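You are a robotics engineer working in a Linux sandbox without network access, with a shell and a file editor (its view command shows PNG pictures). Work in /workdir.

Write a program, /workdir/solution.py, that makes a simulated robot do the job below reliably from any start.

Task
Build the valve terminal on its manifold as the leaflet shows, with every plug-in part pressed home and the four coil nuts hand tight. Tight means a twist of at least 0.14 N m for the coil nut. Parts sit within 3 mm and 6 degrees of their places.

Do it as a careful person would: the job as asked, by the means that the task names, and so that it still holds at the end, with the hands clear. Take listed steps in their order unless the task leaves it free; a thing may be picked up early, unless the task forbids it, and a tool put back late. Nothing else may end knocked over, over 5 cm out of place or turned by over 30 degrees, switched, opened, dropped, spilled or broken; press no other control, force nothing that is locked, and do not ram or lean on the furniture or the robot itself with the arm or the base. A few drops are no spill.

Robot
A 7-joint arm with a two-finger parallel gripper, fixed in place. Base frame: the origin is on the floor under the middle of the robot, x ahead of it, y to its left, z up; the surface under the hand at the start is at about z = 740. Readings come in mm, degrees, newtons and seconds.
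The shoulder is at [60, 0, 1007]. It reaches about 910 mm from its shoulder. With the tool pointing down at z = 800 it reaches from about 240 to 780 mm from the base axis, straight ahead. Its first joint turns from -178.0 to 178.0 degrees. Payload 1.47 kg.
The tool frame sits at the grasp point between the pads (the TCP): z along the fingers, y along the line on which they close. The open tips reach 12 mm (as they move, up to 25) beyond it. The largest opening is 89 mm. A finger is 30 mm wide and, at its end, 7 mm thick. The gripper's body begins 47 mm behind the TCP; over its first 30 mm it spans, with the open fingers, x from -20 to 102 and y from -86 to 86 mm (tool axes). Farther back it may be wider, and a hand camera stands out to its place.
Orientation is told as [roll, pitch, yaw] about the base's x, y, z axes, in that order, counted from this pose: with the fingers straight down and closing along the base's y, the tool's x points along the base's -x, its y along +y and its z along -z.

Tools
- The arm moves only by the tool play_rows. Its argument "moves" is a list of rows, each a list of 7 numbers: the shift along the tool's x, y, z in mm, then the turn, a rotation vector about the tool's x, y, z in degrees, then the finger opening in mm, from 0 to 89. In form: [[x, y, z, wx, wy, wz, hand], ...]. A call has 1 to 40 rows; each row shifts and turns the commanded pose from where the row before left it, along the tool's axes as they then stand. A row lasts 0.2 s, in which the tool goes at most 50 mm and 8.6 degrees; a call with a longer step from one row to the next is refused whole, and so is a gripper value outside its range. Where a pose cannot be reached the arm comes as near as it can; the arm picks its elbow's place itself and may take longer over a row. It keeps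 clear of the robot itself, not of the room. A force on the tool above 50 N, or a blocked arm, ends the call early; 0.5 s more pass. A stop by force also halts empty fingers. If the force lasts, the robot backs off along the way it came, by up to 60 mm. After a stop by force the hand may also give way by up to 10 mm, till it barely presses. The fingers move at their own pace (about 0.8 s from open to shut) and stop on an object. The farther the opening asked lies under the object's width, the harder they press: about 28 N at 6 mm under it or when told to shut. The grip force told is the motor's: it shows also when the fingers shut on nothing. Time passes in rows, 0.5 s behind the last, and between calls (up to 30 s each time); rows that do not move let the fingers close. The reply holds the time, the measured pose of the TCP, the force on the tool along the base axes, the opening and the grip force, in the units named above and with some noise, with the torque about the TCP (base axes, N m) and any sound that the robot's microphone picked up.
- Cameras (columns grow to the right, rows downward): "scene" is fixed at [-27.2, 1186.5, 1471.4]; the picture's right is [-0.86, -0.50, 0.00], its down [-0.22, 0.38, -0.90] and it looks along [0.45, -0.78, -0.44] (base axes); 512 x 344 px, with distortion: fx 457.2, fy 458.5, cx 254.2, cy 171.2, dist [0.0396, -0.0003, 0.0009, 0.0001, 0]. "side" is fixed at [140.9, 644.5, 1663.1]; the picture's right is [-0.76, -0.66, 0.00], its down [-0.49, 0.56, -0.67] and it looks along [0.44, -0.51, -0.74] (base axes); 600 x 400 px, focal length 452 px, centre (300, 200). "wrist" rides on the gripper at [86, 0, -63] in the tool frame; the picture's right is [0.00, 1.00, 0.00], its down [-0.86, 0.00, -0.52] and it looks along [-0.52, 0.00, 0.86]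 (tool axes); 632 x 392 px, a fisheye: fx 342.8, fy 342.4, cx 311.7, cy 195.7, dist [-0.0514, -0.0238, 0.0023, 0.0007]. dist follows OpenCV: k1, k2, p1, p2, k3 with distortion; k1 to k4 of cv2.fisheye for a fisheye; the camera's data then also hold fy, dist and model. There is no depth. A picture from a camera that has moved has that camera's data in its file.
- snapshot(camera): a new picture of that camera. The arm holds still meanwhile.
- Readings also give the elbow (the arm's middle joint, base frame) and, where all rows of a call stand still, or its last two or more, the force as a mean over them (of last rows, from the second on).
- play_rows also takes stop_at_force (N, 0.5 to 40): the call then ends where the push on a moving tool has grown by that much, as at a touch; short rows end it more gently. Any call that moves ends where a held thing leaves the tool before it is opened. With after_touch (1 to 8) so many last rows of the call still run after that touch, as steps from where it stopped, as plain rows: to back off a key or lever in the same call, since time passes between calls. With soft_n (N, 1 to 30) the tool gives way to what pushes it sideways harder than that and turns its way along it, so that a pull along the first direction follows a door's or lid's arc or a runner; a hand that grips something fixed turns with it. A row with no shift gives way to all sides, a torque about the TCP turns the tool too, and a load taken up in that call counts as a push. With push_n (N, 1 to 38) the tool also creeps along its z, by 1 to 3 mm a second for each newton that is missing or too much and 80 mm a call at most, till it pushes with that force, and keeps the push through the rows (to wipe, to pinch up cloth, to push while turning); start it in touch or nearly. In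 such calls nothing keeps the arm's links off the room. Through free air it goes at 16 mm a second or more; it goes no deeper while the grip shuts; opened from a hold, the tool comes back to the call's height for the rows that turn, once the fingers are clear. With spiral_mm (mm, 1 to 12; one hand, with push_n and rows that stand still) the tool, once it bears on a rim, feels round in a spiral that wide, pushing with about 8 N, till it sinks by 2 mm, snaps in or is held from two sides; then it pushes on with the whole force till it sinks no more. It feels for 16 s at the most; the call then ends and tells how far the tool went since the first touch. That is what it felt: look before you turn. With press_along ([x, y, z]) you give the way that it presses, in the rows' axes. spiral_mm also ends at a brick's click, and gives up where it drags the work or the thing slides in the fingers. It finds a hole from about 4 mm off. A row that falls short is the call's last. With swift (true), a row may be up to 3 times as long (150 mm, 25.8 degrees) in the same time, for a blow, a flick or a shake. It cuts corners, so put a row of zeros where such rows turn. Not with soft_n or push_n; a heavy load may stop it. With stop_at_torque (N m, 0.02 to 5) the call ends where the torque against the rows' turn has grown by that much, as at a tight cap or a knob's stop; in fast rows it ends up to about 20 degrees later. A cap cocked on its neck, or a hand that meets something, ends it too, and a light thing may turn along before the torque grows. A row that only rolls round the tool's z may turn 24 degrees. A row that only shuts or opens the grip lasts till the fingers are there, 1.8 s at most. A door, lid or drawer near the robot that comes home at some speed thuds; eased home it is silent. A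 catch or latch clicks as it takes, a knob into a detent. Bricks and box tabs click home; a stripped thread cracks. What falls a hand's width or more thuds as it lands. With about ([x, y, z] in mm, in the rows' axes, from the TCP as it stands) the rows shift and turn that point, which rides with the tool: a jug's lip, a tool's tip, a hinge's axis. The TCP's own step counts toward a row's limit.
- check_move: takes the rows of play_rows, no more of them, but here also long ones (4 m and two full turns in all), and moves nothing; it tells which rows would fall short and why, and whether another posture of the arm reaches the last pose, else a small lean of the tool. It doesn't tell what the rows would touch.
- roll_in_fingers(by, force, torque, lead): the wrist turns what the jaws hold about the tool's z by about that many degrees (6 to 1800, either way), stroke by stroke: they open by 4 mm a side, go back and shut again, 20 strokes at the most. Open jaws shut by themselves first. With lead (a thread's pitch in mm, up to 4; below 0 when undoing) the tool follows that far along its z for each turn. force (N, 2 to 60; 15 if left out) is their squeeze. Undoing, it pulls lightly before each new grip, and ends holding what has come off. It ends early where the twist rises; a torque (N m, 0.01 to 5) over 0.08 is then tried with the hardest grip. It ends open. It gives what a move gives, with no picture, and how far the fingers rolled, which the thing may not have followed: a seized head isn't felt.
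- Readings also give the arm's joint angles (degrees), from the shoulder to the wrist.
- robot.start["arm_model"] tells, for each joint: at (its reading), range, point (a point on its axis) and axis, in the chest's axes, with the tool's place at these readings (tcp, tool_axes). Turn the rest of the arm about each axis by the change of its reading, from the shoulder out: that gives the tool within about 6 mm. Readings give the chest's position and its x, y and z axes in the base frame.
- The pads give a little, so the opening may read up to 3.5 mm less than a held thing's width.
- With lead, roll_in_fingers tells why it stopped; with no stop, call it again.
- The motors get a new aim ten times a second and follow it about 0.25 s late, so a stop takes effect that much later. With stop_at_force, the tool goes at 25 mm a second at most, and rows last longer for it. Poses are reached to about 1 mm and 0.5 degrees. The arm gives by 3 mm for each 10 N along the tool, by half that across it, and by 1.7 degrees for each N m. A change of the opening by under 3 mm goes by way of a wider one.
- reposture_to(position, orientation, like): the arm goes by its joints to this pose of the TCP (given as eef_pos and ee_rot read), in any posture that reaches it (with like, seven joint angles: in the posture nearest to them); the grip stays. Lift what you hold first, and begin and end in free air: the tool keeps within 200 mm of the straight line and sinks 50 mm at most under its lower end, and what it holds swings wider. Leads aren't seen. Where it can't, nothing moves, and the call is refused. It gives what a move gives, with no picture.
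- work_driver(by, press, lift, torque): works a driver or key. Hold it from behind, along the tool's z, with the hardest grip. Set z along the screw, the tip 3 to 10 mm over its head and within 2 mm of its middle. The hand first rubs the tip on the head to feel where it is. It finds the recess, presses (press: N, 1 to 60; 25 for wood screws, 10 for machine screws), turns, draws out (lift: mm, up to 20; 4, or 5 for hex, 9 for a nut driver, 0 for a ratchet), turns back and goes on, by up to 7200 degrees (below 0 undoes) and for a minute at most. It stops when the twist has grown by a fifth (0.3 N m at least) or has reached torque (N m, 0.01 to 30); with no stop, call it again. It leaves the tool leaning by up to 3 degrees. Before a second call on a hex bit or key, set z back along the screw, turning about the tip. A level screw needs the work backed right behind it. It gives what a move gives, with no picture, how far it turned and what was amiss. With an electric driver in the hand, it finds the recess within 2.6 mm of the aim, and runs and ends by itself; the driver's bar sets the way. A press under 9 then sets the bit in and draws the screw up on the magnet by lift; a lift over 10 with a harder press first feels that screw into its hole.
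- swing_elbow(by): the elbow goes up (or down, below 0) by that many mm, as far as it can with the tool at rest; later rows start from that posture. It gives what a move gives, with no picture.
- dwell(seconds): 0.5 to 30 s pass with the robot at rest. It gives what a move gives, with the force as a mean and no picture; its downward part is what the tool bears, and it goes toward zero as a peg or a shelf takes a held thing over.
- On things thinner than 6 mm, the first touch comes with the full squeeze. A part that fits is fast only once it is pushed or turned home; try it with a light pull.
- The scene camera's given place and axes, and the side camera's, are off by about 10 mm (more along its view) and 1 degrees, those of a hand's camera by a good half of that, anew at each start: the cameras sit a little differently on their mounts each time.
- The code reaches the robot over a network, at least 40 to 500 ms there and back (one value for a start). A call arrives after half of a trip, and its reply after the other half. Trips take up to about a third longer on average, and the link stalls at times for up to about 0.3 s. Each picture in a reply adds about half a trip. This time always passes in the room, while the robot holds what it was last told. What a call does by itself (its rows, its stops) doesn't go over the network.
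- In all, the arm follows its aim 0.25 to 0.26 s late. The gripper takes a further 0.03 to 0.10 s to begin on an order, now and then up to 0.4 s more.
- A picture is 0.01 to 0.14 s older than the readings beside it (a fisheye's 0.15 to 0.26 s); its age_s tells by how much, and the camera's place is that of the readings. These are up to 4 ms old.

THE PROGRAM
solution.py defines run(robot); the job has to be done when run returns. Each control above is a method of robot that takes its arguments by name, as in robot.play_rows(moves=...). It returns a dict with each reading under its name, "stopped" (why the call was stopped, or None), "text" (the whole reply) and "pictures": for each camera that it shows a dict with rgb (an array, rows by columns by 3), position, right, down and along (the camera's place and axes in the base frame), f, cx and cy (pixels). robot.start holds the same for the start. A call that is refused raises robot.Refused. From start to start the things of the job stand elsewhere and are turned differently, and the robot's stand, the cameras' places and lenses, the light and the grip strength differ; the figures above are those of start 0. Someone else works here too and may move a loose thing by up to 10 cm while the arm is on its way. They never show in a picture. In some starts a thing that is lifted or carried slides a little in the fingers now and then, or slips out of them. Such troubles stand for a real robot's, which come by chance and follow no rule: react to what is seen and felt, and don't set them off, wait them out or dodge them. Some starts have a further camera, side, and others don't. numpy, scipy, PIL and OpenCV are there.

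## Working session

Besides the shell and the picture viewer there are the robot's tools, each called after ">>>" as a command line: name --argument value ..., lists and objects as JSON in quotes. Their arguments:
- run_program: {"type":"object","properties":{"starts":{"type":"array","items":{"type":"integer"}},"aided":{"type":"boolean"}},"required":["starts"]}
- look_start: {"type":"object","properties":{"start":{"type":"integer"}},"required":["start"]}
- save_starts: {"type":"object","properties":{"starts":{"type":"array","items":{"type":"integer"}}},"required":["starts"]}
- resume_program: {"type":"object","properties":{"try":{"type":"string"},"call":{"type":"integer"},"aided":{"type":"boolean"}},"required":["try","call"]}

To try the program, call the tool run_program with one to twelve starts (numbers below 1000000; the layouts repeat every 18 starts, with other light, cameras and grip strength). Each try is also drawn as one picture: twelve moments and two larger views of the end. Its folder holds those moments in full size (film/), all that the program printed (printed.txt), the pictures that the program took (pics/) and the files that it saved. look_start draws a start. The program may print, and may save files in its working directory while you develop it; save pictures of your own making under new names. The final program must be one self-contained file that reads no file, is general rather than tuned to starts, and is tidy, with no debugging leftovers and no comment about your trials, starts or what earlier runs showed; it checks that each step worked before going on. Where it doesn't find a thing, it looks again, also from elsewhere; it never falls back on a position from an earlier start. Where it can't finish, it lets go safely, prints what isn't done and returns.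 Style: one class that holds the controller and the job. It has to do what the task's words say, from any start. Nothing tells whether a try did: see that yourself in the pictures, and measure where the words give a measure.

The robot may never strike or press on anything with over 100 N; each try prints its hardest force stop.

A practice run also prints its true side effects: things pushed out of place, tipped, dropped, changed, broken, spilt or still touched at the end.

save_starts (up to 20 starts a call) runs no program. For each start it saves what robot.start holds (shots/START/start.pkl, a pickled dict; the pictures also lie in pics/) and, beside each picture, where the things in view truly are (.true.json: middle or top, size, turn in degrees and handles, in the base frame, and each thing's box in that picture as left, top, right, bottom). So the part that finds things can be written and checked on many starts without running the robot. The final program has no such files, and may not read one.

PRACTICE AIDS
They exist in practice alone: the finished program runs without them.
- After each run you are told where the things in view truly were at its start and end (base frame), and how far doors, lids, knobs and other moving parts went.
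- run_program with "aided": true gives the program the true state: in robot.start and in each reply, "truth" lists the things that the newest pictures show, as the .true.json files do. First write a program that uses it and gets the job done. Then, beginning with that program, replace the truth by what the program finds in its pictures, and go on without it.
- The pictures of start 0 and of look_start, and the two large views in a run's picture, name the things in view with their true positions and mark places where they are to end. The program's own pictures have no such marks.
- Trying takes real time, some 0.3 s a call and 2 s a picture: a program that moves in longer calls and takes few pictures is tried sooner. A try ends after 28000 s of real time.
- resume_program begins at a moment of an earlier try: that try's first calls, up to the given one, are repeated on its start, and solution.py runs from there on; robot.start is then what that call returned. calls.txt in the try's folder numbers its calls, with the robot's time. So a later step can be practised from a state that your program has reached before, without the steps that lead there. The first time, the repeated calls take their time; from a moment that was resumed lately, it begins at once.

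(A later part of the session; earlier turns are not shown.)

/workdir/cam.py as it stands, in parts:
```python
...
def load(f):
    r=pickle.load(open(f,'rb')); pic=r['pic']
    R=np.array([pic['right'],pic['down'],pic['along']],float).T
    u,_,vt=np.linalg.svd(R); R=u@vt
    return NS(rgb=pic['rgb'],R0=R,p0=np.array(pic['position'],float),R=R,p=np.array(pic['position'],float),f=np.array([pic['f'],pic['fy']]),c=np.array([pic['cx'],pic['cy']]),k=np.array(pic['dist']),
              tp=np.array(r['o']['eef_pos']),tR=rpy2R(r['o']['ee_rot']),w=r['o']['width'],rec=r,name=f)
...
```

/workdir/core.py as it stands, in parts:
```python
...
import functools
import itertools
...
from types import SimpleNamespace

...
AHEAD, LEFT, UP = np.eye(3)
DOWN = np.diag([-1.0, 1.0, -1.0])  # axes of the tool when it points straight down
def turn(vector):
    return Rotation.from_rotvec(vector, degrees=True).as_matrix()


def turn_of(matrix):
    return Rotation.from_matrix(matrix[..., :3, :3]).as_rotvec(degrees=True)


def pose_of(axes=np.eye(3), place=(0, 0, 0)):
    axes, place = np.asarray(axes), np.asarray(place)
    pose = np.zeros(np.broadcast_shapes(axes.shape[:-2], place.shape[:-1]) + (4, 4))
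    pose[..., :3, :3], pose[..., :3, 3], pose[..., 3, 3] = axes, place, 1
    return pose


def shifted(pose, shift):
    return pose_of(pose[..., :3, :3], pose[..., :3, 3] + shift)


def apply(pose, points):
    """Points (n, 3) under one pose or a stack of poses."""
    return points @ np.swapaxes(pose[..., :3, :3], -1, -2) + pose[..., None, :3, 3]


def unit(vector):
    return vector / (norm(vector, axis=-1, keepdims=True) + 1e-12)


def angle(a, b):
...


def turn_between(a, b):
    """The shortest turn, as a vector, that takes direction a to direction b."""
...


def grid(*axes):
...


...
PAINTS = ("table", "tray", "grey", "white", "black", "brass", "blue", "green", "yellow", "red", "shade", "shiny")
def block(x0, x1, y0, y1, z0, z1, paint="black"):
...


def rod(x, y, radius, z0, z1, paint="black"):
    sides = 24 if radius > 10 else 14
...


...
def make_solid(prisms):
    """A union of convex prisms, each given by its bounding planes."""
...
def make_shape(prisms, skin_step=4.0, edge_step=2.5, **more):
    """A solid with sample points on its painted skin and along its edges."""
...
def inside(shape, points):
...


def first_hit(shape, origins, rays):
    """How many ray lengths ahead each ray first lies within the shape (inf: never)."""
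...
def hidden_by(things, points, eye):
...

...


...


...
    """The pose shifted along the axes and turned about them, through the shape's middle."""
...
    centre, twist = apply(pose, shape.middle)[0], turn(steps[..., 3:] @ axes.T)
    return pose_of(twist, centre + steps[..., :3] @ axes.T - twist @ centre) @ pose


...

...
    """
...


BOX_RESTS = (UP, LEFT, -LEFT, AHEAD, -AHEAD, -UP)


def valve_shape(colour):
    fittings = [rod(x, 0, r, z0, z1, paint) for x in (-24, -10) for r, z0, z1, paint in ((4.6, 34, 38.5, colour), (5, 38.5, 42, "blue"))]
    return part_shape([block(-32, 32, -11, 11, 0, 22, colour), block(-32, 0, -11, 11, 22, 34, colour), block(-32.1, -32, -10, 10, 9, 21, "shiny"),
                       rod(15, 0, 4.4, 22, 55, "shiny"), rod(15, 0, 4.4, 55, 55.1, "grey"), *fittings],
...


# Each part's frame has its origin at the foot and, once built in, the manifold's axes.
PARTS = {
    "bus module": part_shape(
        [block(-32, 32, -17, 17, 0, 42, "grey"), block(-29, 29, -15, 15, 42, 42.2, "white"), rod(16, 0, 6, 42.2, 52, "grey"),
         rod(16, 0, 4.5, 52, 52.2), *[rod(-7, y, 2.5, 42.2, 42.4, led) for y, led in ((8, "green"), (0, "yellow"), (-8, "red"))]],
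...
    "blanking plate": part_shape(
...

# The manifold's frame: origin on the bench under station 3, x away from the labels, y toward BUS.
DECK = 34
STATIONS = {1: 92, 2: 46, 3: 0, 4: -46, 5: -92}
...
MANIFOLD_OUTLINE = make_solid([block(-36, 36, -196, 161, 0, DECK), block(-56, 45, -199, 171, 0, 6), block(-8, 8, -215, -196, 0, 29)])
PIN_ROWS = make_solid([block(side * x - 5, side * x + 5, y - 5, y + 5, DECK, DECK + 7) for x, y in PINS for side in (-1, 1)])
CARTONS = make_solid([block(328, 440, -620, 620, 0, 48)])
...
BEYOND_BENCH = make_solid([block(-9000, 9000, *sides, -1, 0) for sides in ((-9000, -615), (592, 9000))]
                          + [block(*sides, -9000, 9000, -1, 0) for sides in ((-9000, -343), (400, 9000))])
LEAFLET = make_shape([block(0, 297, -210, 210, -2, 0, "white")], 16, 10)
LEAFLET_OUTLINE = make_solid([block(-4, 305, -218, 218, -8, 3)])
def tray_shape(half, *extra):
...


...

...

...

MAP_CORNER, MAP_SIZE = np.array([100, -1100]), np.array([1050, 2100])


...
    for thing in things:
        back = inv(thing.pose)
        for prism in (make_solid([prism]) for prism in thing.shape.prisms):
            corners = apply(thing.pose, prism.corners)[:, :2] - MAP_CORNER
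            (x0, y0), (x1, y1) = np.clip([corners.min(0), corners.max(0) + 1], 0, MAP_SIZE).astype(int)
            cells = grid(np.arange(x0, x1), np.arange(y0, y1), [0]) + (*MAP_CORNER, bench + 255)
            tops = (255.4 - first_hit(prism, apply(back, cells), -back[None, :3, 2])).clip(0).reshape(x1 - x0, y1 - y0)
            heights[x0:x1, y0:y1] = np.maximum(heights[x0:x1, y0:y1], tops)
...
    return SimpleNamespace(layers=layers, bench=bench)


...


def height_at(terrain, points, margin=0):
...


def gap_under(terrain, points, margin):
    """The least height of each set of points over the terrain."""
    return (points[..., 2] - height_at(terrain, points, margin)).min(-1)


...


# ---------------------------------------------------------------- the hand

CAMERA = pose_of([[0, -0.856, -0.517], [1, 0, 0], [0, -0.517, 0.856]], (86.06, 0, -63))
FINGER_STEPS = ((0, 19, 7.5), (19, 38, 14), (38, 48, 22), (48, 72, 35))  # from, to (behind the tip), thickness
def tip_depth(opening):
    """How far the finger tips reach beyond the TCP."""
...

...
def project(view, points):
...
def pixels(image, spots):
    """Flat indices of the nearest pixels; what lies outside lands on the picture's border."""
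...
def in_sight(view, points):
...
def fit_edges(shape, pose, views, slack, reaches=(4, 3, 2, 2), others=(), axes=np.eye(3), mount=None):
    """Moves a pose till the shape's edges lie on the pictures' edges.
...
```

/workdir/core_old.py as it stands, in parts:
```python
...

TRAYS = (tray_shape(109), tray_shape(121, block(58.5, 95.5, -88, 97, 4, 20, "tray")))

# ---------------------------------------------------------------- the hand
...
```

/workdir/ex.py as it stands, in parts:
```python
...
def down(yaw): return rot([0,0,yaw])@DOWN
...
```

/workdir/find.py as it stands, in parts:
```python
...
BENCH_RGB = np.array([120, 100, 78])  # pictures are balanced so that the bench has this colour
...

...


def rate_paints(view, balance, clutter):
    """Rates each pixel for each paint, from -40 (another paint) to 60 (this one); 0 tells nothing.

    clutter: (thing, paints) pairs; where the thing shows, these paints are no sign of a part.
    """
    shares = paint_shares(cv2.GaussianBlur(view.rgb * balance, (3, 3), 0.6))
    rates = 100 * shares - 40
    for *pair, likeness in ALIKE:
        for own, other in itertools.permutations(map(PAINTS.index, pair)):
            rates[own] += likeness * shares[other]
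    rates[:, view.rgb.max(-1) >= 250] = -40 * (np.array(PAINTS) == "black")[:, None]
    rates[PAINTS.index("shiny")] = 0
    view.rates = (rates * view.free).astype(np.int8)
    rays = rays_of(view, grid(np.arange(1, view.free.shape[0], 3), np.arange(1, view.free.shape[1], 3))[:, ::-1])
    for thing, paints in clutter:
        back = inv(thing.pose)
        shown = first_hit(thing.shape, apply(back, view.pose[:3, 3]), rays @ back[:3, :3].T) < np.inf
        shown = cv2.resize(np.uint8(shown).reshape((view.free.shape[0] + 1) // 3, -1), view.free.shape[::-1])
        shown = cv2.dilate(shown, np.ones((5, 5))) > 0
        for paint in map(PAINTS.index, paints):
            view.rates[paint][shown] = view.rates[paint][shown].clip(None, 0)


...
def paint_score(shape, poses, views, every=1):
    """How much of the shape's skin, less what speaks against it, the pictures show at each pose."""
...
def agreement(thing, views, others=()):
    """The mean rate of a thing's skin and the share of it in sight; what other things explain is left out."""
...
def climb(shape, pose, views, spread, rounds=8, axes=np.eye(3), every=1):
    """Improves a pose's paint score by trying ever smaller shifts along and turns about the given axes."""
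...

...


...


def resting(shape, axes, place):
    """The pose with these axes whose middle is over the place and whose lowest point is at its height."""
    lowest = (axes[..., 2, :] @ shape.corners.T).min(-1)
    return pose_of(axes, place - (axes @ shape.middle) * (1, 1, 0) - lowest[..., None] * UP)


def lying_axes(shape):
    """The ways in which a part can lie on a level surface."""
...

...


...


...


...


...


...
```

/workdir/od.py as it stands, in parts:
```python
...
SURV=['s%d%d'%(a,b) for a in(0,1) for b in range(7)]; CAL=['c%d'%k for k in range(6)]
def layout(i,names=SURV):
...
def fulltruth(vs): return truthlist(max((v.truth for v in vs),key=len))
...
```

View /workdir/v/m.png

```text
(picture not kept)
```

```bash
cd /workdir && export OMP_NUM_THREADS=1 && cp core.py core_old.py && cp find.py find_old.py && cp plan.py plan_old.py && python3 - <<'E'
s=open('core.py').read()
s=s.replace('import itertools\nfrom types','import itertools\nfrom collections import Counter\nfrom types')
a=s.index('def part_shape'); b=s.index("# The manifold's frame")
s=s[:a]+'''def make_thing(shape, pose, kind=None):
    return SimpleNamespace(shape=shape, pose=pose, kind=kind)


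def middle_of(thing):
    return apply(thing.pose, thing.shape.middle)[0]


def nudged(shape, pose, steps, axes=np.eye(3)):
    """The pose shifted along the axes and turned about them, through the shape's middle."""
    steps = np.asarray(steps, float)
    centre, twist = apply(pose, shape.middle)[0], turn(steps[..., 3:] @ axes.T)
    return pose_of(twist, centre + steps[..., :3] @ axes.T - twist @ centre) @ pose


def part_shape(prisms, grips, rests, entry, skin_step=4.0, is_round=False, topples=False):
    """A part to build in.

    grips: closing axis, point, width, and how far the hand may lean from the part's axis to build it in.
    rests: the directions that may point up when it lies.  entry: how far above its place it first touches.
    """
    return make_shape(prisms, skin_step, grips=grips, rests=unit(np.array(rests, float)), entry=entry, round=is_round, topples=topples)


BOX_RESTS = (UP, LEFT, -LEFT, AHEAD, -AHEAD, -UP)


def valve_shape(colour):
    fittings = [rod(x, 0, r, z0, z1, paint) for x in (-24, -10) for r, z0, z1, paint in ((4.6, 34, 38.5, colour), (5, 38.5, 42, "blue"))]
    return part_shape([block(-32, 32, -11, 11, 0, 22, colour), block(-32, 0, -11, 11, 22, 34, colour), block(-32.1, -32, -10, 10, 9, 21, "shiny"),
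                       rod(15, 0, 4.4, 22, 55, "shiny"), rod(15, 0, 4.4, 55, 55.1, "grey"), *fittings],
                      [(LEFT, (-2, 0, 15), 22, 16), (AHEAD, (0, 0, 12), 64, 16), (AHEAD, (15, 0, 47), 9, -1)], BOX_RESTS[:5], 7)


# Each part's frame has its origin at the foot and, once built in, the manifold's axes.
PARTS = {
    "bus module": part_shape(
        [block(-32, 32, -17, 17, 0, 42, "grey"), block(-29, 29, -15, 15, 42, 42.2, "white"), rod(16, 0, 6, 42.2, 52, "grey"),
         rod(16, 0, 4.5, 52, 52.2), *[rod(-7, y, 2.5, 42.2, 42.4, led) for y, led in ((8, "green"), (0, "yellow"), (-8, "red"))]],
        [(LEFT, (0, 0, 25), 34, 16), (AHEAD, (0, 0, 22), 64, 16)], BOX_RESTS[:5], 7),
    "blanking plate": part_shape(
        [block(-32, 32, -11, 11, 0, 20), ([(-26.5, 0), (-11, -7.5), (-11, 7.5)], 20, 20.2, "white")],
        [(LEFT, (0, 0, 12), 22, 16), (AHEAD, (0, 0, 11), 64, 16)], BOX_RESTS, 7, 3.2),
    **{colour + " valve": valve_shape(colour) for colour in ("blue", "green", "yellow", "red")},
    "coil": part_shape(
        [block(-14, 14, -12, 12, 0, 26), block(14, 23, -9, 9, 4, 22, "grey"), rod(0, 0, 5.3, -0.2, 26.2),
         block(-10, 10, -12.2, 12.2, 8.5, 17.5, "grey")],
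        [(LEFT, (0, 0, 14), 24, 16), (AHEAD, (4.5, 0, 13), 37, -1)], BOX_RESTS[:5], 33, 3.0),
    "nut": part_shape([rod(0, 0, 11, 0, 12, "brass"), rod(0, 0, 4, -0.2, 12.2, "brass")],
                      [(LEFT, (0, 0, 6), 22, 10)], (UP, AHEAD), 7, 2.2, True),
    "gauge": part_shape([rod(0, 0, 5, 0, 11, "brass"), rod(0, 0, 8, 11, 25, "brass"), rod(0, 0, 19.8, 25, 43),
                         rod(0, 0, 18, 43, 43.4, "white")],
                        [(LEFT, (0, 0, 34), 40, 58)], (UP, AHEAD, (0.86, 0, 0.51), -UP), 12, 3.5, True, True),
    "silencer": part_shape([rod(0, 0, 4, 0, 11.5), rod(0, 0, 7.7, 11.5, 18), rod(0, 0, 7.9, 18, 47.5, "white")],
                           [(LEFT, (0, 0, 32), 16, 58)], (UP, AHEAD, -UP), 12, 2.5, True, True),
}

'''+s[b:]
s=s.replace('''TRAYS = (tray_shape(109), tray_shape(121, block(58.5, 95.5, -88, 97, 4, 20, "tray")))
''','''# What else stands on the bench, and where the search for it begins.
FURNISHINGS = ((LEAFLET, pose_of(turn(-60 * LEFT), (230, -12, 5.7))), (tray_shape(109), pose_of(place=(50, 315, 0))),
               (tray_shape(121, block(58.5, 95.5, -88, 97, 4, 20, "tray")), pose_of(place=(50, -355, 0))))

# The leaflet's steps in their order: each part and its place on the manifold.
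VALVES = {1: "blue valve", 2: "green valve", 4: "yellow valve", 5: "red valve"}
STEPS = [("bus module", (0, 141, DECK)), ("blanking plate", (0, STATIONS[3], DECK)),
         *[(valve, (0, STATIONS[station], DECK)) for station, valve in VALVES.items()],
         *[(kind, (15, STATIONS[station], DECK + height)) for kind, height in (("coil", 22), ("nut", 48)) for station in VALVES],
         ("silencer", (22, -135, DECK - 12)), ("silencer", (-22, -135, DECK - 12)), ("gauge", (0, -176, DECK - 12))]
''')
s=s.replace('''# ---------------------------------------------------------------- the hand
''','''# ---------------------------------------------------------------- height maps

MAP_CORNER, MAP_SIZE = np.array([100, -1100]), np.array([1050, 2100])


def make_terrain(things, bench, margins=(0, 1, 3, 5, 8, 20, 45)):
    """The things' heights over the bench on a 1 mm grid, widened by each margin (or narrowed, below 0)."""
    heights, layers = np.zeros(MAP_SIZE, np.uint8), {}
    for thing in things:
        back = inv(thing.pose)
        for prism in (make_solid([prism]) for prism in thing.shape.prisms):
            corners = apply(thing.pose, prism.corners)[:, :2] - MAP_CORNER
            (x0, y0), (x1, y1) = np.clip([corners.min(0), corners.max(0) + 1], 0, MAP_SIZE).astype(int)
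            cells = grid(np.arange(x0, x1), np.arange(y0, y1), [0]) + (*MAP_CORNER, bench + 255)
            tops = (255.4 - first_hit(prism, apply(back, cells), -back[None, :3, 2])).clip(0).reshape(x1 - x0, y1 - y0)
            heights[x0:x1, y0:y1] = np.maximum(heights[x0:x1, y0:y1], tops)
    for margin in margins:
        brush = cv2.getStructuringElement(cv2.MORPH_ELLIPSE if 1 < margin < 6 else cv2.MORPH_RECT, (2 * abs(margin) + 1,) * 2)
        layers[margin] = (cv2.erode if margin < 0 else cv2.dilate)(heights, brush)
    return SimpleNamespace(layers=layers, bench=bench)


def cells_of(points):
    return tuple(np.moveaxis((points[..., :2] - MAP_CORNER + 0.5).clip(0, MAP_SIZE - 1).astype(int), -1, 0))


def height_at(terrain, points, margin=0):
    return terrain.layers[margin][cells_of(points)] + np.float64(terrain.bench)


def gap_under(terrain, points, margin):
    """The least height of each set of points over the terrain."""
    return (points[..., 2] - height_at(terrain, points, margin)).min(-1)


def grounded(terrain, points):
    """The points moved onto the lowest surface close by."""
    return points + (height_at(terrain, points, -3) - points[..., 2])[..., None] * UP


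# ---------------------------------------------------------------- the hand
''')
open('core.py','w').write(s)

s=open('find.py').read()
a=s.index('def nudged'); b=s.index('def resting'); s=s[:a]+s[b:]
s=s.replace('''def rate_paints(''','''def colour_balance(views, manifold):
    """Gains for red, green and blue that give the bench beside the manifold its standard colour."""
    points = apply(manifold, grid(np.r_[-200:-80:8, 70:190:8], np.arange(-190, 190, 8), [0]))
    seen = [view.rgb.reshape(-1, 3)[pixels(view.free, project(view, points[in_sight(view, points)]))] for view in views]
    return np.float32(BENCH_RGB / np.median(np.vstack(seen), 0))


def rate_paints(''')
s=s.replace('''def resting(''','''# ---------------------------------------------------------------- finding things


def find_furnishing(shape, pose, views):
    """The pose of a tray or the leaflet within some 10 cm of the given one, and the share of its edges met."""
    poses = nudged(shape, pose, grid(np.arange(-100, 101, 25), np.arange(-100, 101, 25), [0], [0], [0], (-16, 0, 16)))
    pose = climb(shape, poses[paint_score(shape, poses, views, 6).argmax()], views, (20, 20, 0, 0, 0, 7), 12, every=3)
    fits = [fit_edges(shape, shifted(pose, aside * LEFT), views, (10, 10, 0.01, 0.01, 0.01, 3), (6, 4, 3, 2)) for aside in (-10, 0, 10)]
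    return max(fits, key=lambda fit: fit[1])[:2]


def resting(''')
s+='''

def facing_views(views, point, blinds):
    """The nearest views that show the point."""
    around = point + grid((-12, 12), (-12, 12), [0])
    views = [view for view in views if in_sight(view, around).all() and not hidden_by(blinds, point[None], view.pose[:3, 3])[0]]
    return sorted(views, key=lambda view: norm(view.pose[:3, 3] - point))[:8]


def alike(shape, a, b):
    return angle(a[:, 2], b[:, 2]) < 50 and (shape.round or angle(a[:, 0], b[:, 0]) < 50)


def overlap(a, b):
    core = a.shape.middle + 0.7 * (a.shape.skin[::5] - a.shape.middle)
    return inside(b.shape, apply(inv(b.pose) @ a.pose, core)).mean() > 0.1


def guesses_at(kind, place, views):
    """A few different ways in which a part of this kind may lie at the place, scored by its paints."""
    shape, ways = PARTS[kind], lying_axes(PARTS[kind])
    poses = resting(shape, ways[:, None], place + grid((-1, 0, 1), (-1, 0, 1), [0]) * shape.radius / 5)
    scores = paint_score(shape, poses.reshape(-1, 4, 4), views[:4], 5).reshape(len(ways), -1)
    best = scores.max(1)
    picks, guesses = [np.where(ways[:, 2, 2] > 0.99, best, -np.inf).argmax()], []
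    for way in np.argsort(-best):
        if len(picks) < 4 and best[way] > 0.6 * best.max() and not any(alike(shape, ways[way], ways[pick]) for pick in picks):
            picks.append(way)
    for way in picks if best.max() > 0 else ():
        guess = make_thing(shape, climb(shape, poses[way, scores[way].argmax()], views, (4, 4, 0, 0, 0, 7), 7, every=3), kind)
        guess.views, guess.met = views, None
        guess.score = paint_score(shape, guess.pose[None], views)[0] * (1.15 if guess.pose[2, 2] > 0.99 else 1)
        guesses.append(guess)
    return guesses


def settled(shape, pose, views, floor, others):
    """A guessed pose fitted to the edges: lying level or, where the floor has a step, leaning."""
    level = nudged(shape, pose, np.zeros(6))
    level = resting(shape, level[:3, :3], grounded(floor, apply(level, shape.middle)[0]))
    level = climb(shape, level, views, (1.5, 1.5, 0, 0, 0, 4), 5, every=2)
    level, met, _ = fit_edges(shape, level, views, (4, 4, 0.01, 0.01, 0.01, 8), (3, 2, 2), others)
    if np.ptp(height_at(floor, apply(level, shape.middle + 1.3 * (shape.corners - shape.middle)))) < 2:
        return level, met
    leaning = climb(shape, level, views, (2, 2, 2, 7, 7, 4), 8, every=2)
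    leaning, met_leaning, _ = fit_edges(shape, leaning, views, (4, 4, 4, 12, 12, 12), (3, 3, 2, 2), others)
    return (leaning, met_leaning) if met_leaning > met + 0.05 and norm(turn_of(leaning @ inv(level))) < 35 else (level, met)


def find_parts(views, wanted, places, floor, blinds, known):
    """The wanted parts (a Counter of kinds) that lie on a grid of places; known things are not taken for them."""
    rows, places = len(places), grounded(floor, places.reshape(-1, 3))
    sights = [(view, pixels(view.free, project(view, places + height * UP)), np.float32(norm(places - view.pose[:3, 3], axis=1) < 520))
              for view in views for height in (8, 20)]
    seen, guesses, found = np.maximum(sum(view.free.ravel()[at] * near for view, at, near in sights), 3), [], []
    for kind, count in wanted.items():
        paints = PARTS[kind].paints
        own = np.flatnonzero(np.bincount(paints)[:PAINTS.index("shade")] > 0.1 * len(paints))
        signs = (sum(view.rates[own].max(0).ravel()[at] * near for view, at, near in sights) / seen).reshape(rows, -1)
        signs = cv2.GaussianBlur(np.float32(signs), (0, 0), PARTS[kind].radius / 16)
        peaks = np.flatnonzero((signs == cv2.dilate(signs, np.ones((7, 7)))) & (signs > -12) & (signs != 0))
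        for place in places[peaks[np.argsort(-signs.ravel()[peaks])][:count + 12]]:
            facing = facing_views(views, place + 14 * UP, blinds)
            guesses += guesses_at(kind, place, facing) if len(facing) > 1 else []
    guesses.sort(key=lambda guess: -guess.score)
    for guess in guesses:
        if any(overlap(guess, thing) for thing in known + found):
            continue
        rate, share = agreement(guess, guess.views, known + found)
        rivals = [rival for rival in guesses if rival.met is None and rival.score > 0.75 * guess.score and overlap(rival, guess)][:5]
        if rate < 12 or share < 0.15 or not rivals:
            continue
        for rival in rivals:
            rival.pose, rival.met = settled(rival.shape, rival.pose, guess.views, floor, blinds + known + found)
            rival.worth = paint_score(rival.shape, rival.pose[None], guess.views)[0] * rival.met * (1.3 if rival.pose[2, 2] > 0.9 else 1)
        best = max(rivals, key=lambda rival: rival.worth)
        rate, share = agreement(best, best.views, known + found)
        if best.met > 0.5 and rate > 12:
            best.worth *= share
            found.append(best)
    found.sort(key=lambda part: -part.worth)
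    return [make_thing(part.shape, part.pose, kind) for kind, count in wanted.items()
            for part in [part for part in found if part.kind == kind][:count]]
'''
s=s.replace('''    level = nudged(shape, pose, np.zeros(6))
    level = resting(shape, level[:3, :3], grounded(floor, apply(level, shape.middle)[0]))
''','''    level = resting(shape, pose[:3, :3], grounded(floor, apply(pose, shape.middle)[0]))
''')
open('find.py','w').write(s)
E
cat > plan.py <<'E'


# ---------------------------------------------------------------- reach and room for the hand

SHOULDER = np.array([60.0, 0, 1007])
FULL_STRETCH = 642  # from the shoulder to the wrist


def wrist_of(tools):
    along = tools[..., :3, 2]
    flange = tools[..., :3, 3] - 247 * along
    return flange + 76 * unit(np.cross(np.cross(along, SHOULDER - flange), along))


def stretch(tools):
    return norm(wrist_of(tools) - SHOULDER, axis=-1)


def bearing(place):
    return np.degrees(np.arctan2(place[1], place[0] - SHOULDER[0]))


def to_polar(tool, near=180):
    """Bearing, radius, height, tilt (two values) and twist; the last joint stands at about 180 less the twist."""
    place = tool[:3, 3]
    axes = turn(-bearing(place) * UP) @ tool[:3, :3] @ DOWN
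    tilt = turn_between(UP, axes[:, 2])
    twist = turn_of(turn(-tilt) @ axes)[2]
    return np.array([bearing(place), norm((place - SHOULDER)[:2]), place[2], *tilt[:2], near + (twist - near + 180) % 360 - 180])


def from_polar(around, radius, height, tilt_x, tilt_y, twist):
    outward = turn(around * UP)
    return pose_of(outward @ turn((tilt_x, tilt_y, 0)) @ turn(twist * UP) @ DOWN, outward @ (radius, 0, height) + SHOULDER * AHEAD)


def upright_tool(place, twist):
    return pose_of(turn((bearing(place) + twist) * UP) @ DOWN, place)


def box_points(x0, x1, y0, y1, z0, z1, step):
    points = grid(*[np.linspace(a, b, int(np.ceil(abs(b - a) / step)) + 1) for a, b in ((x0, x1), (y0, y1), (z0, z1))])
    return points[((points == points.min(0)) | (points == points.max(0))).any(1)]


@functools.lru_cache(None)
def hand_points(width, opening):
    """Points on all that the fingers sweep between two openings, and on the rest of the hand."""
    fingers, body = [], [(20, 102, -25, 25, -90, -47), (-42, 42, -58, 58, -170, -85), (-70, -42, -28, 28, -150, -85),
                         (42, 75, -10, 10, -150, -90), (-45, 45, -45, 45, -290, -170)]
    for side in (-1, 1):
        for near, far, thick in FINGER_STEPS:
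            (fingers if far < 40 else body).append((-15, 15, side * (width / 2 + 1.5), side * (opening / 2 + thick),
                                                    tip_depth(opening) - far, max(tip_depth(width), tip_depth(opening)) - near))
        body.append((-20, 20, 0, side * (opening / 2 + 42), -85, -47))
    return np.vstack([box_points(*box, 4.5) for box in fingers]), np.vstack([box_points(*box, 15) for box in body])


def body_gap(terrain, tools, width, opening, margin=8):
    """The room under the gripper's body, the wrist and the forearm."""
    wrists = wrist_of(tools)
    forearm = wrists[:, None] + unit(SHOULDER - wrists)[:, None] * np.array([0, 60, 120, 180])[:, None]
    return np.minimum(gap_under(terrain, apply(tools, hand_points(width, opening)[1]), margin), gap_under(terrain, forearm, 45) - 55)


def tightness(terrain, tools, width, opening):
    """A cost for each tool pose: 0 with room to spare, inf where the hand does not fit."""
    fingers, room = apply(tools, hand_points(width, opening)[0]), body_gap(terrain, tools, width, opening)
    near, mid, far = (gap_under(terrain, fingers, margin) for margin in (1, 3, 5))
    cost = 0.2 * (4 - near).clip(0) + 1.2 * (mid < 1.8) + 0.3 * (far < 1.8) + 0.05 * (15 - room).clip(0)
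    return np.where((near > 1.8) & (room > 2), cost, np.inf)


def strain(tools):
    """A cost for each tool pose: it grows near the ends of the arm's and the wrist's ranges, and is inf beyond them."""
    places, along = tools[:, :3, 3], tools[:, :3, 2]
    outward = unit((places - SHOULDER) * (1, 1, 0))
    reach = np.maximum(stretch(tools), stretch(shifted(tools, 100 * UP)))
    camera_side = turn(turn_between(along, -UP)) @ tools[:, :3, :1]
    cost = (0.02 * (reach - 615).clip(0) + 0.02 * (300 - reach).clip(0) + 0.025 * (angle(camera_side[..., 0], outward) - 150).clip(0)
            + (angle(along, -UP) / 55) ** 2 + (-(along * outward).sum(1)).clip(0))
    return np.where((reach < FULL_STRETCH) & (angle(along, -UP) < 68), cost, np.inf)


def headroom(terrain, tools, opening, load=np.zeros((0, 3))):
    """How far the hand and its load may sink and still travel safely, also over parts not yet seen."""
    points = apply(tools, np.vstack([hand_points(opening, opening)[0][::3], load]))
    gaps = gap_under(terrain, points, 20) - 18, body_gap(terrain, tools, opening, opening, 20) - 15, points[..., 2].min(1) - terrain.bench - 68
    return np.min(gaps, 0)


def route(terrain, start, twist, goal, opening, load):
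    """Poses that lead straight up, round the robot clear of everything, and straight down."""
    first, last = to_polar(start, twist), to_polar(goal)
    change = last - first
    steps = max(norm(change[:3] * (first[1] / 57, 1, 1)) / 40, (abs(change[0] + change[5]) + norm(change[3:5])) / 7.5)
    shares, routes = np.linspace(0, 1, min(int(steps) + 2, 34)), []
    for inward in (0, 60, 120, 200):
        polar = first + shares[:, None] * change
        polar[:, 1] -= inward * np.sin(np.pi * shares)
        poses = np.array([from_polar(*values) for values in polar])
        cruise = (polar[:, 2] - headroom(terrain, poses, opening, load)).max()
        poses[:, 2, 3] = polar[:, 2].clip(cruise)
        routes.append((cruise + inward / 3 + 50 * (stretch(poses).max() - FULL_STRETCH).clip(0), poses))
    poses = min(routes, key=lambda option: option[0])[1]
    return [start, poses[0], *poses, poses[-1], goal]


def rows_along(poses, shift_limit=48, turn_limit=8.4):
    """Rows that lead through the poses; a repeated pose makes a row that stands still."""
    rows = []
    for step in inv(np.array(poses[:-1])) @ np.array(poses[1:]):
        shift, twist = step[:3, 3], turn_of(step)
        count = int(max(norm(shift) / shift_limit, norm(twist) / turn_limit)) + 1
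        rows += [np.r_[shift @ turn(twist * i / count), twist] / count for i in range(count)]
    return rows


def viewpoint(terrain, eye, target, twist):
    """The tool's pose that looks at the target from the eye, or from as near to it as the arm gets."""
    for _ in range(60):
        axes = (upright_tool(eye, twist) @ CAMERA)[:3, :3]
        tool = pose_of(turn(turn_between(axes[:, 2], target - eye)) @ axes, eye) @ inv(CAMERA)
        inward = unit((SHOULDER - eye) * (1, 1, 0))
        if norm((tool[:3, 3] - SHOULDER)[:2]) < 260 or stretch(tool) < 250:
            eye = eye - 12 * inward
        elif stretch(tool) > 615:
            eye = eye + 12 * inward
        elif headroom(terrain, tool[None], 89)[0] < 0:
            eye = eye + 8 * (inward + UP)
        else:
            break
    return tool


# ---------------------------------------------------------------- grasps

SPARE_OPENINGS = ((18, 0), (10, 0.3), (5, 1.2))  # how much wider than the part the fingers open, and the cost
RELEASE = 8  # how much the fingers open to let go


@functools.lru_cache(None)
def holds_of(kind):
    """The ways to hold a part: the tool's poses in the part's frame, the grips they belong to and their costs."""
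    shape, holds = PARTS[kind], []
    for grip, (closing, centre, width, most_lean) in enumerate(shape.grips):
        across = (shape.skin - centre) @ closing
        faces = [shape.skin[(abs(side * across - width / 2) < 0.9) & (side * shape.normals @ closing > 0.8)] for side in (-1, 1)]
        pitch, aside, depth, side = grid(np.arange(0, 360, 7.5), (0, -4, 4, -8, 8, -12, 12, -20, 20), (12, 9, 6, 3.5, 1, -2, -6, -12),
                                         (1,) if shape.round else (1, -1)).T
        axes = turn(pitch[:, None] * closing) @ np.c_[np.cross(closing, -UP), closing, -UP]
        axes[..., :2] *= side[:, None, None]
        tools = pose_of(axes, centre - axes[..., 0] * aside[:, None] - axes[..., 2] * (tip_depth(width) - depth)[:, None])
        back, shares, middles = inv(tools), [], []
        for face in faces:
            own = apply(back, face)
            on_pad = (abs(own[..., 0]) < 14) & (abs(own[..., 2] - tip_depth(width) + 19) < 18.5)
            shares.append(on_pad.sum(1) / on_pad.sum(1).max())
            middles.append(on_pad @ face / on_pad.sum(1).clip(1)[:, None])
        share, lever = np.minimum(*shares), norm(((middles[0] + middles[1]) / 2 - centre)[:, :2], axis=1)
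        wider, lean = apply(back, shape.skin[abs(across) > width / 2 + 1][::2]), angle(axes[..., 2], -UP)
        in_the_way = ((abs(wider[..., 0]) < 17) & (wider[..., 2] < tip_depth(width) + 2) & (abs(wider[..., 1]) < width / 2 + 18)).any(1)
        cost = 1.5 * (1 - share) ** 2 + 0.04 * lever + 0.02 * abs(aside) + 0.015 * abs(depth - 8) + 0.5 * grip + lean / 30 + 2 * (lean > most_lean)
        good = (share > 0.3) & ~in_the_way & (apply(back, shape.corners)[..., 2].min(1) > -40)
        holds.append((tools[good], np.full(good.sum(), grip), cost[good]))
    return [np.concatenate(column) for column in zip(*holds)]


def spins(shape, poses):
    """All poses that look the same as the given ones."""
    turns = pose_of(turn(np.arange(0, 360 if shape.round else 1, 15)[:, None] * UP))
    return (poses[..., None, :, :] @ turns).reshape(-1, 4, 4)


def grasps_of(part, terrain, skew=0):
    """Grasps with room for the hand; with a skew, the closing fingers turn the part by that angle."""
    shape, (holds, grips, costs) = part.shape, holds_of(part.kind)
    tools = (spins(shape, nudged(shape, part.pose, (0, 0, 0, 0, 0, skew)))[:, None] @ holds).reshape(-1, 4, 4)
    index = np.flatnonzero((abs(tools[:, 2, 1]) < 0.6) & (tools[:, 2, 2] < -0.37))
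    tools, index = tools[index], index % len(holds)
    costs = costs[index] + strain(tools) + 2 * abs(tools[:, 2, 1]) + abs(skew) / 10
    order, grasps = np.argsort(costs)[:np.isfinite(costs).sum()], []
    for start in range(0, len(order), 250):
        batch = order[start:start + 250]
        if len(grasps) >= 60 and costs[batch[0]] > min(grasp.cost for grasp in grasps) + 0.5:
            break
        for grip in np.unique(grips[index[batch]]):
            some, (_, _, width, most_lean) = batch[grips[index[batch]] == grip], shape.grips[grip]
            span = round(2 * abs(apply(inv(tools[some[0]]) @ part.pose, shape.corners)[:, 1]).max()) if skew else width
            openings = [min(span + spare, 89) for spare, _ in SPARE_OPENINGS]
            some = some[np.isfinite(tightness(terrain, tools[some], width, openings[-1])) & (span < 85)]
            extra = np.array([tightness(terrain, tools[some], width, opening) for opening in openings]).T + np.array(SPARE_OPENINGS)[:, 1]
            grasps += [SimpleNamespace(part=part, tool=tools[i], hold=holds[index[i]], width=width, most_lean=most_lean,
                                       opening=openings[more.argmin()], cost=costs[i] + more.min()) for i, more in zip(some, extra)]
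    return sorted(grasps, key=lambda grasp: grasp.cost)[:200]


def placing(terrain, grasp, goal):
    """The cost of building a part in with this grasp (inf: it needs another) and the tool's pose for it."""
    tools = spins(grasp.part.shape, goal) @ grasp.hold
    if angle(grasp.hold[:3, 2], -UP) > grasp.most_lean:
        return np.inf, tools[0]
    costs = tightness(terrain, tools, grasp.width, grasp.width + RELEASE) + strain(tools) + 0.1 * tools[:, 0, 0].clip(None, 1) * -1 + 0.1
    return costs.min(), tools[costs.argmin()]


def open_spots(terrain, manifold, near):
    """Bare places on the bench in easy reach, those with the most room round them first."""
    room = cv2.distanceTransform(np.uint8(terrain.layers[0] == 0), cv2.DIST_L2, 3)
    spots = apply(manifold, grid(np.arange(-260, 180, 20), np.arange(-500, 501, 20), [0]))
    radius = norm((spots - SHOULDER)[:, :2], axis=1)
    worth = room[cells_of(spots)].clip(0, 100) - (abs(radius - 480) - 90).clip(0) - 0.03 * norm(spots - near, axis=1)
    return spots[np.argsort(-worth)]


def parking(terrain, grasp, spot):
    """The cost of setting a held part down at the spot, as upright as it safely stands, and its pose there."""
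    shape = grasp.part.shape
    poses = spins(shape, resting(shape, lying_axes(shape), spot))
    tools, tilts = poses @ grasp.hold, angle(poses[:, :3, 2], UP)
    costs = strain(tools) + 6 * abs(tools[:, 2, 1]) + tilts / 20 + 20 * (shape.topples & (tilts < 5))
    best = np.argsort(costs)[:80]
    costs = costs[best] + tightness(terrain, shifted(tools[best], 2 * UP), grasp.width, grasp.width + RELEASE)
    return costs.min(), poses[best[costs.argmin()]]
E
sed -i 's/ + 0.1 \* tools\[:, 0, 0\].clip(None, 1) \* -1 + 0.1/ + 0.1 * (1 - tools[:, 0, 0])/' plan.py
cat > t15.py <<'E'
from od import *
import sys
T=make_thing
for i in map(int,sys.argv[1:]):
    man,vs=layout(i,CAL+SURV); gain=colour_balance(vs[:6],man); vs=vs[6:]; old=pickle.load(open('fix.pkl','rb'))[i][1]; t0=time.time()
    cl=[(T(MANIFOLD_OUTLINE,man),('grey','white','black','tray')),(T(PIN_ROWS,man),('brass','yellow'))]
    for v in vs: rate_paints(v,gain,cl)
    fs=[]; msg=''
    for (shape,p0),o in zip(FURNISHINGS,old):
        p,met=find_furnishing(shape,man@p0,vs); fs.append(T(shape,p)); d=norm((p-o)[:3,3])
        if d>2 or met<.55: msg+=f' fix{len(fs)} d{d:.0f} met{met:.2f}'
    cl+=[(T(BEYOND_BENCH,man),PAINTS),(T(CARTONS,man),PAINTS),(T(LEAFLET_OUTLINE,fs[0].pose),PAINTS)]
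    for v in vs: rate_paints(v,gain,cl)
    floor=make_terrain([T(MANIFOLD_OUTLINE,man)]+fs[1:],man[2,3],(0,-3)); t1=time.time()
    places=apply(man,grid(np.arange(-330,330,4),np.arange(-610,590,4),[0])).reshape(165,-1,3)
    out=find_parts(vs,Counter(k for k,_ in STEPS),places,floor,[T(MANIFOLD_OUTLINE,man),T(LEAFLET_OUTLINE,fs[0].pose)],[]); t2=time.time()
    for u in fulltruth(vs):
        cs=[t for t in out if t.kind==u.kind and norm(middle_of(t)-u.centre)<10]
        if not cs: msg+=f' MISS {u.kind}'; continue
        t=cs[0]; dy=0 if t.shape.round else (np.degrees(np.arctan2(t.pose[1,0],t.pose[0,0]))-u.yaw+180)%360-180; tilt=angle(t.pose[:3,2],UP)
        if norm(middle_of(t)-u.centre)>2 or abs(dy)>3 or abs(tilt-u.tilt)>4: msg+=f' {u.kind}{(middle_of(t)-u.centre).round()} y{dy:.0f} t{tilt:.0f}/{u.tilt}'
    pickle.dump([(t.kind,t.pose) for t in out],open(f'v/found{i}.pkl','wb'))
    print(i,len(out),round(t1-t0),round(t2-t1),msg)
E
(python3 t15.py 0 1 2 3 4 5 6 7 8 > a.txt 2>&1 &  python3 t15.py 9 10 11 12 13 14 15 16 17 > b.txt 2>&1; wait); cat a.txt b.txt
```

```text
0 17 3 4 
1 17 3 4 
2 17 3 4 
3 17 3 4  silencer[-1. -0. -2.] y0 t1/0
4 17 4 5  nut[-0. -0. -1.] y0 t4/0
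5 17 3 5 
6 17 3 4  silencer[ 1.  0. -3.] y0 t2/0
7 17 3 6 
8 17 4 5 
9 17 3 3 
10 17 3 4 
11 16 3 4  fix3 d2 met0.64 MISS silencer
12 17 3 4 
13 17 3 5  coil[-0. -0. -2.] y-2 t4/0
14 17 3 5 
15 16 3 4  coil[ 1. -0. -2.] y0 t2/0 MISS nut
16 17 4 5 
17 17 4 5 
```

```bash
cd /workdir && export OMP_NUM_THREADS=1
cat > t16.py <<'E'
from od import *
T=make_thing
for i,k in ((11,'silencer'),(15,'nut'),(3,'silencer'),(6,'silencer'),(13,'coil'),(15,'coil')):
    man,vs=layout(i); lf=pickle.load(open('fix.pkl','rb'))[i][1][0]; out=[T(PARTS[k],p,k) for k,p in pickle.load(open(f'v/found{i}.pkl','rb'))]
    for u in fulltruth(vs):
        d=min(norm(middle_of(t)-u.centre) for t in out)
        if u.kind==k and d>1.8: print(i,k,apply(inv(man),u.centre).round(1),round(d,1),len(facing_views(vs,u.centre,[T(MANIFOLD_OUTLINE,man),T(LEAFLET_OUTLINE,lf)])),u.pose[2,3]-man[2,3])
E
python3 t16.py
```

```text
11 silencer [[ -46.  -134.    29.5]] 82.4 5 5.481657989909763
15 nut [[-164.2 -521.8    5.5]] 200.7 1 -0.515134411809413
3 silencer [[ -56.1 -301.    27.8]] 2.1 6 3.7230763963328855
6 silencer [[ 132.9 -249.1   27.7]] 2.9 3 3.7153720085277655
15 coil [[ 185.9 -370.9   12.5]] 2.4 5 -0.515134411809413
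```

```bash
cd /workdir && export OMP_NUM_THREADS=1 && python3 - <<'E'
s=open('find.py').read()
s=s.replace('''    return (leaning, met_leaning) if met_leaning > met + 0.05 and norm(turn_of(leaning @ inv(level))) < 35 else (level, met)
''','''    differs = 6 < angle(leaning[:3, :3] @ level[2, :3], UP) < 35 or leaning[2, 3] - level[2, 3] > 3
    return (leaning, met_leaning) if differs and met_leaning > met + 0.05 else (level, met)
''')
open('find.py','w').write(s)
E
cat > t16.py <<'E'
from od import *
import od
T=make_thing
i=11
man,vs=layout(i,CAL+SURV); gain=colour_balance(vs[:6],man); vs=vs[6:]; lf,t0,t1=pickle.load(open('fix.pkl','rb'))[i][1]
cl=[(T(MANIFOLD_OUTLINE,man),('grey','white','black','tray')),(T(PIN_ROWS,man),('brass','yellow')),(T(BEYOND_BENCH,man),PAINTS),(T(CARTONS,man),PAINTS),(T(LEAFLET_OUTLINE,lf),PAINTS)]
for v in vs: rate_paints(v,gain,cl)
floor=make_terrain([T(MANIFOLD_OUTLINE,man),T(FURNISHINGS[1][0],t0),T(FURNISHINGS[2][0],t1)],man[2,3],(0,-3))
places=apply(man,grid(np.arange(-330,330,4),np.arange(-610,590,4),[0])).reshape(165,-1,3)
g0=od.guesses_at; s0=od.settled
def g(kind,place,views):
    r=g0(kind,place,views); print(apply(inv(man),place).round(),[(round(x.score),np.round(agreement(x,views),1).tolist()) for x in r]); return r
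def st(*a):
    r=s0(*a); print('settled',apply(inv(man),r[0][:3,3]).round(),r[1]); return r
od.guesses_at=g; od.settled=st
out=find_parts(vs,{'silencer':2},places,floor,[T(MANIFOLD_OUTLINE,man),T(LEAFLET_OUTLINE,lf)],[])
E
python3 t16.py
```

```text
[[186. 294.   0.]] [(9, [1.5, 1.0]), (101, [23.4, 1.0])]
[[-162. -486.   -0.]] [(-90, [-15.2, 1.0]), (55, [11.4, 1.0])]
[[   6. -442.    4.]] [(-9, [-1.5, 1.0]), (112, [18.2, 1.0])]
[[-162. -294.   -0.]] [(-52, [-17.1, 0.8]), (87, [24.5, 1.0])]
[[ 234. -314.   -0.]] []
[[ -18. -254.    4.]] [(-28, [-6.6, 1.0]), (73, [21.4, 1.0]), (82, [12.3, 1.0])]
[[-166.  302.    0.]] [(192, [35.4, 1.0]), (166, [24.9, 1.0]), (183, [28.1, 1.0]), (191, [28.8, 1.0])]
[[ 138. -146.   -0.]] [(225, [39.6, 1.0])]
[[-10. 214.   4.]] [(-23, [-5.3, 1.0]), (51, [7.5, 1.0]), (30, [4.4, 1.0])]
[[ -22. -206.   -0.]] [(3, [1.2, 0.8]), (13, [4.2, 0.5])]
[[ 14. 350.   4.]] [(-6, [-1.5, 1.0])]
[[-54. 418.   4.]] []
settled [[ 134. -147.   -0.]] 0.7848605577689243
settled [[-157.  294.    0.]] 0.22929936305732485
settled [[-136.  279.    8.]] 0.2288888888888889
settled [[-141.  323.    8.]] 0.24891774891774893
settled [[-136.  301.    8.]] 0.27194860813704497
settled [[  -5. -435.   27.]] 0.336
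settled [[173. 292.  48.]] 0.20855614973262032
settled [[-151. -286.   47.]] 0.1864864864864865
settled [[ -16. -256.   32.]] 0.3036876355748373
settled [[ -16. -250.   51.]] 0.24152542372881355
```

```bash
cd /workdir && export OMP_NUM_THREADS=1 && python3 - <<'E'
s=open('find.py').read()
a=s.index('def find_parts'); b=s.index('    guesses.sort(')
s=s[:a]+'''def likely_places(shape, count, views, places, sights):
    """The places on the grid over which most views show the shape's main paints."""
    own, signs = np.flatnonzero(np.bincount(shape.paints)[:PAINTS.index("shade")] > 0.1 * len(shape.paints)), []
    rates = [view.rates[own].max(0).ravel() for view in views]
    for height, spots in sights.items():
        if height < shape.corners[:, 2].max():
            seen = sum(np.float32(view.free.ravel()[at]) for view, at in zip(views, spots))
            sign = (sum(np.float32(rate[at]) for rate, at in zip(rates, spots)) - 10) / seen.clip(3) - 40 * (seen < 2)
            signs.append(cv2.GaussianBlur(np.float32(sign), (0, 0), shape.radius / 16))
    signs = (np.max(signs, 0) + np.mean(signs, 0)) / 2
    peaks = (signs == cv2.dilate(signs, np.ones((7, 7)))) & (signs > -15)
    return places[peaks][np.argsort(-signs[peaks])[:count + 20]]


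def find_parts(views, wanted, places, floor, blinds, known):
    """The wanted parts (a Counter of kinds) that lie on a grid of places; known things are not taken for them."""
    places, guesses, found = grounded(floor, places), [], []
    sights = {height: [np.int32(pixels(view.free, project(view, places + height * UP)) * (norm(places - view.pose[:3, 3], axis=-1) < 540))
                       for view in views] for height in (8, 20, 34)}
    for kind, count in wanted.items():
        for place in likely_places(PARTS[kind], count, views, places, sights):
            facing = facing_views(views, place + 14 * UP, blinds)
            guesses += guesses_at(kind, place, facing) if len(facing) > 1 else []
'''+s[b:]
open('find.py','w').write(s)
E
(python3 t15.py 0 1 2 3 4 5 6 7 8 > a.txt 2>&1 &  python3 t15.py 9 10 11 12 13 14 15 16 17 > b.txt 2>&1; wait); cat a.txt b.txt
```

```text
0 16 3 6  MISS bus module
1 17 3 5 
2 17 3 5 
3 17 3 5 
4 17 3 5  nut[-0. -0. -1.] y0 t5/0
5 17 3 5 
6 17 3 4 
7 17 3 5 
8 17 3 5 
9 17 3 4 
10 17 3 5 
11 17 3 5  fix3 d2 met0.64
12 17 3 5 
13 17 3 5 
14 17 3 5  blanking plate[-0.  0.  0.] y180 t0/0
15 16 3 5  MISS nut
16 17 3 4 
17 17 3 5 
```

```bash
cd /workdir && export OMP_NUM_THREADS=1 && python3 - <<'E'
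s=open('find.py').read()
s=s.replace('''    picks, guesses = [np.where(ways[:, 2, 2] > 0.99, best, -np.inf).argmax()], []
    for way in np.argsort(-best):
        if len(picks) < 4 and''','''    upright = np.where(ways[:, 2, 2] > 0.99, best, -np.inf).argmax()
    picks, guesses = [upright] if shape.round else [upright, (upright + 9) % 18], []  # a box also turned end for end
    for way in np.argsort(-best):
        if len(picks) < 5 and''')
open('find.py','w').write(s)
E
sed -i 's/^i=11/import sys; i=int(sys.argv[1])/; s/{.silencer.:2}/{sys.argv[2]:1}/' t16.py && python3 t16.py 0 "bus module" | cut -c1-200; python3 t15.py 0 14
```

```text
[[ 70. 174.  -0.]] [(1361, [41.2, 0.9]), (1221, [37.6, 0.9]), (593, [18.9, 0.9]), (609, [19.4, 0.9]), (749, [24.1, 0.9])]
[[ 246. -418.    0.]] []
[[ 242. -330.    0.]] []
[[  94. -146.    0.]] []
[[-94.  -6.  -0.]] []
[[106. -70.   0.]] []
[[ -10. -138.   34.]] [(-43, [-31.4, 0.0]), (-53, [-32.8, 0.1]), (-11, [-23.9, 0.0])]
[[ -22. -190.   34.]] []
[[  2. 122.  34.]] [(-64, [-36.0, 0.1]), (-56, [-34.1, 0.0]), (-6, [-0.8, 0.2])]
[[  2. -22.  34.]] []
[[ 2. 22. 34.]] []
[[-26. -22.  34.]] []
[[-26.  22.  34.]] []
[[ 6. 66. 34.]] []
[[  2. -66.  34.]] []
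[[-26. -66.  34.]] []
[[-26.  66.  34.]] []
settled [[ 77. 178.  -0.]] 0.4812231759656652
settled [[ 76. 177.  -0.]] 0.4490238611713666
settled [[ 74. 181.  -0.]] 0.3073005093378608
settled [[ 87. 165.  17.]] 0.32867132867132864
settled [[ 84. 163.  17.]] 0.2639378969654199
0 16 3 7  MISS bus module
14 17 3 5 
```

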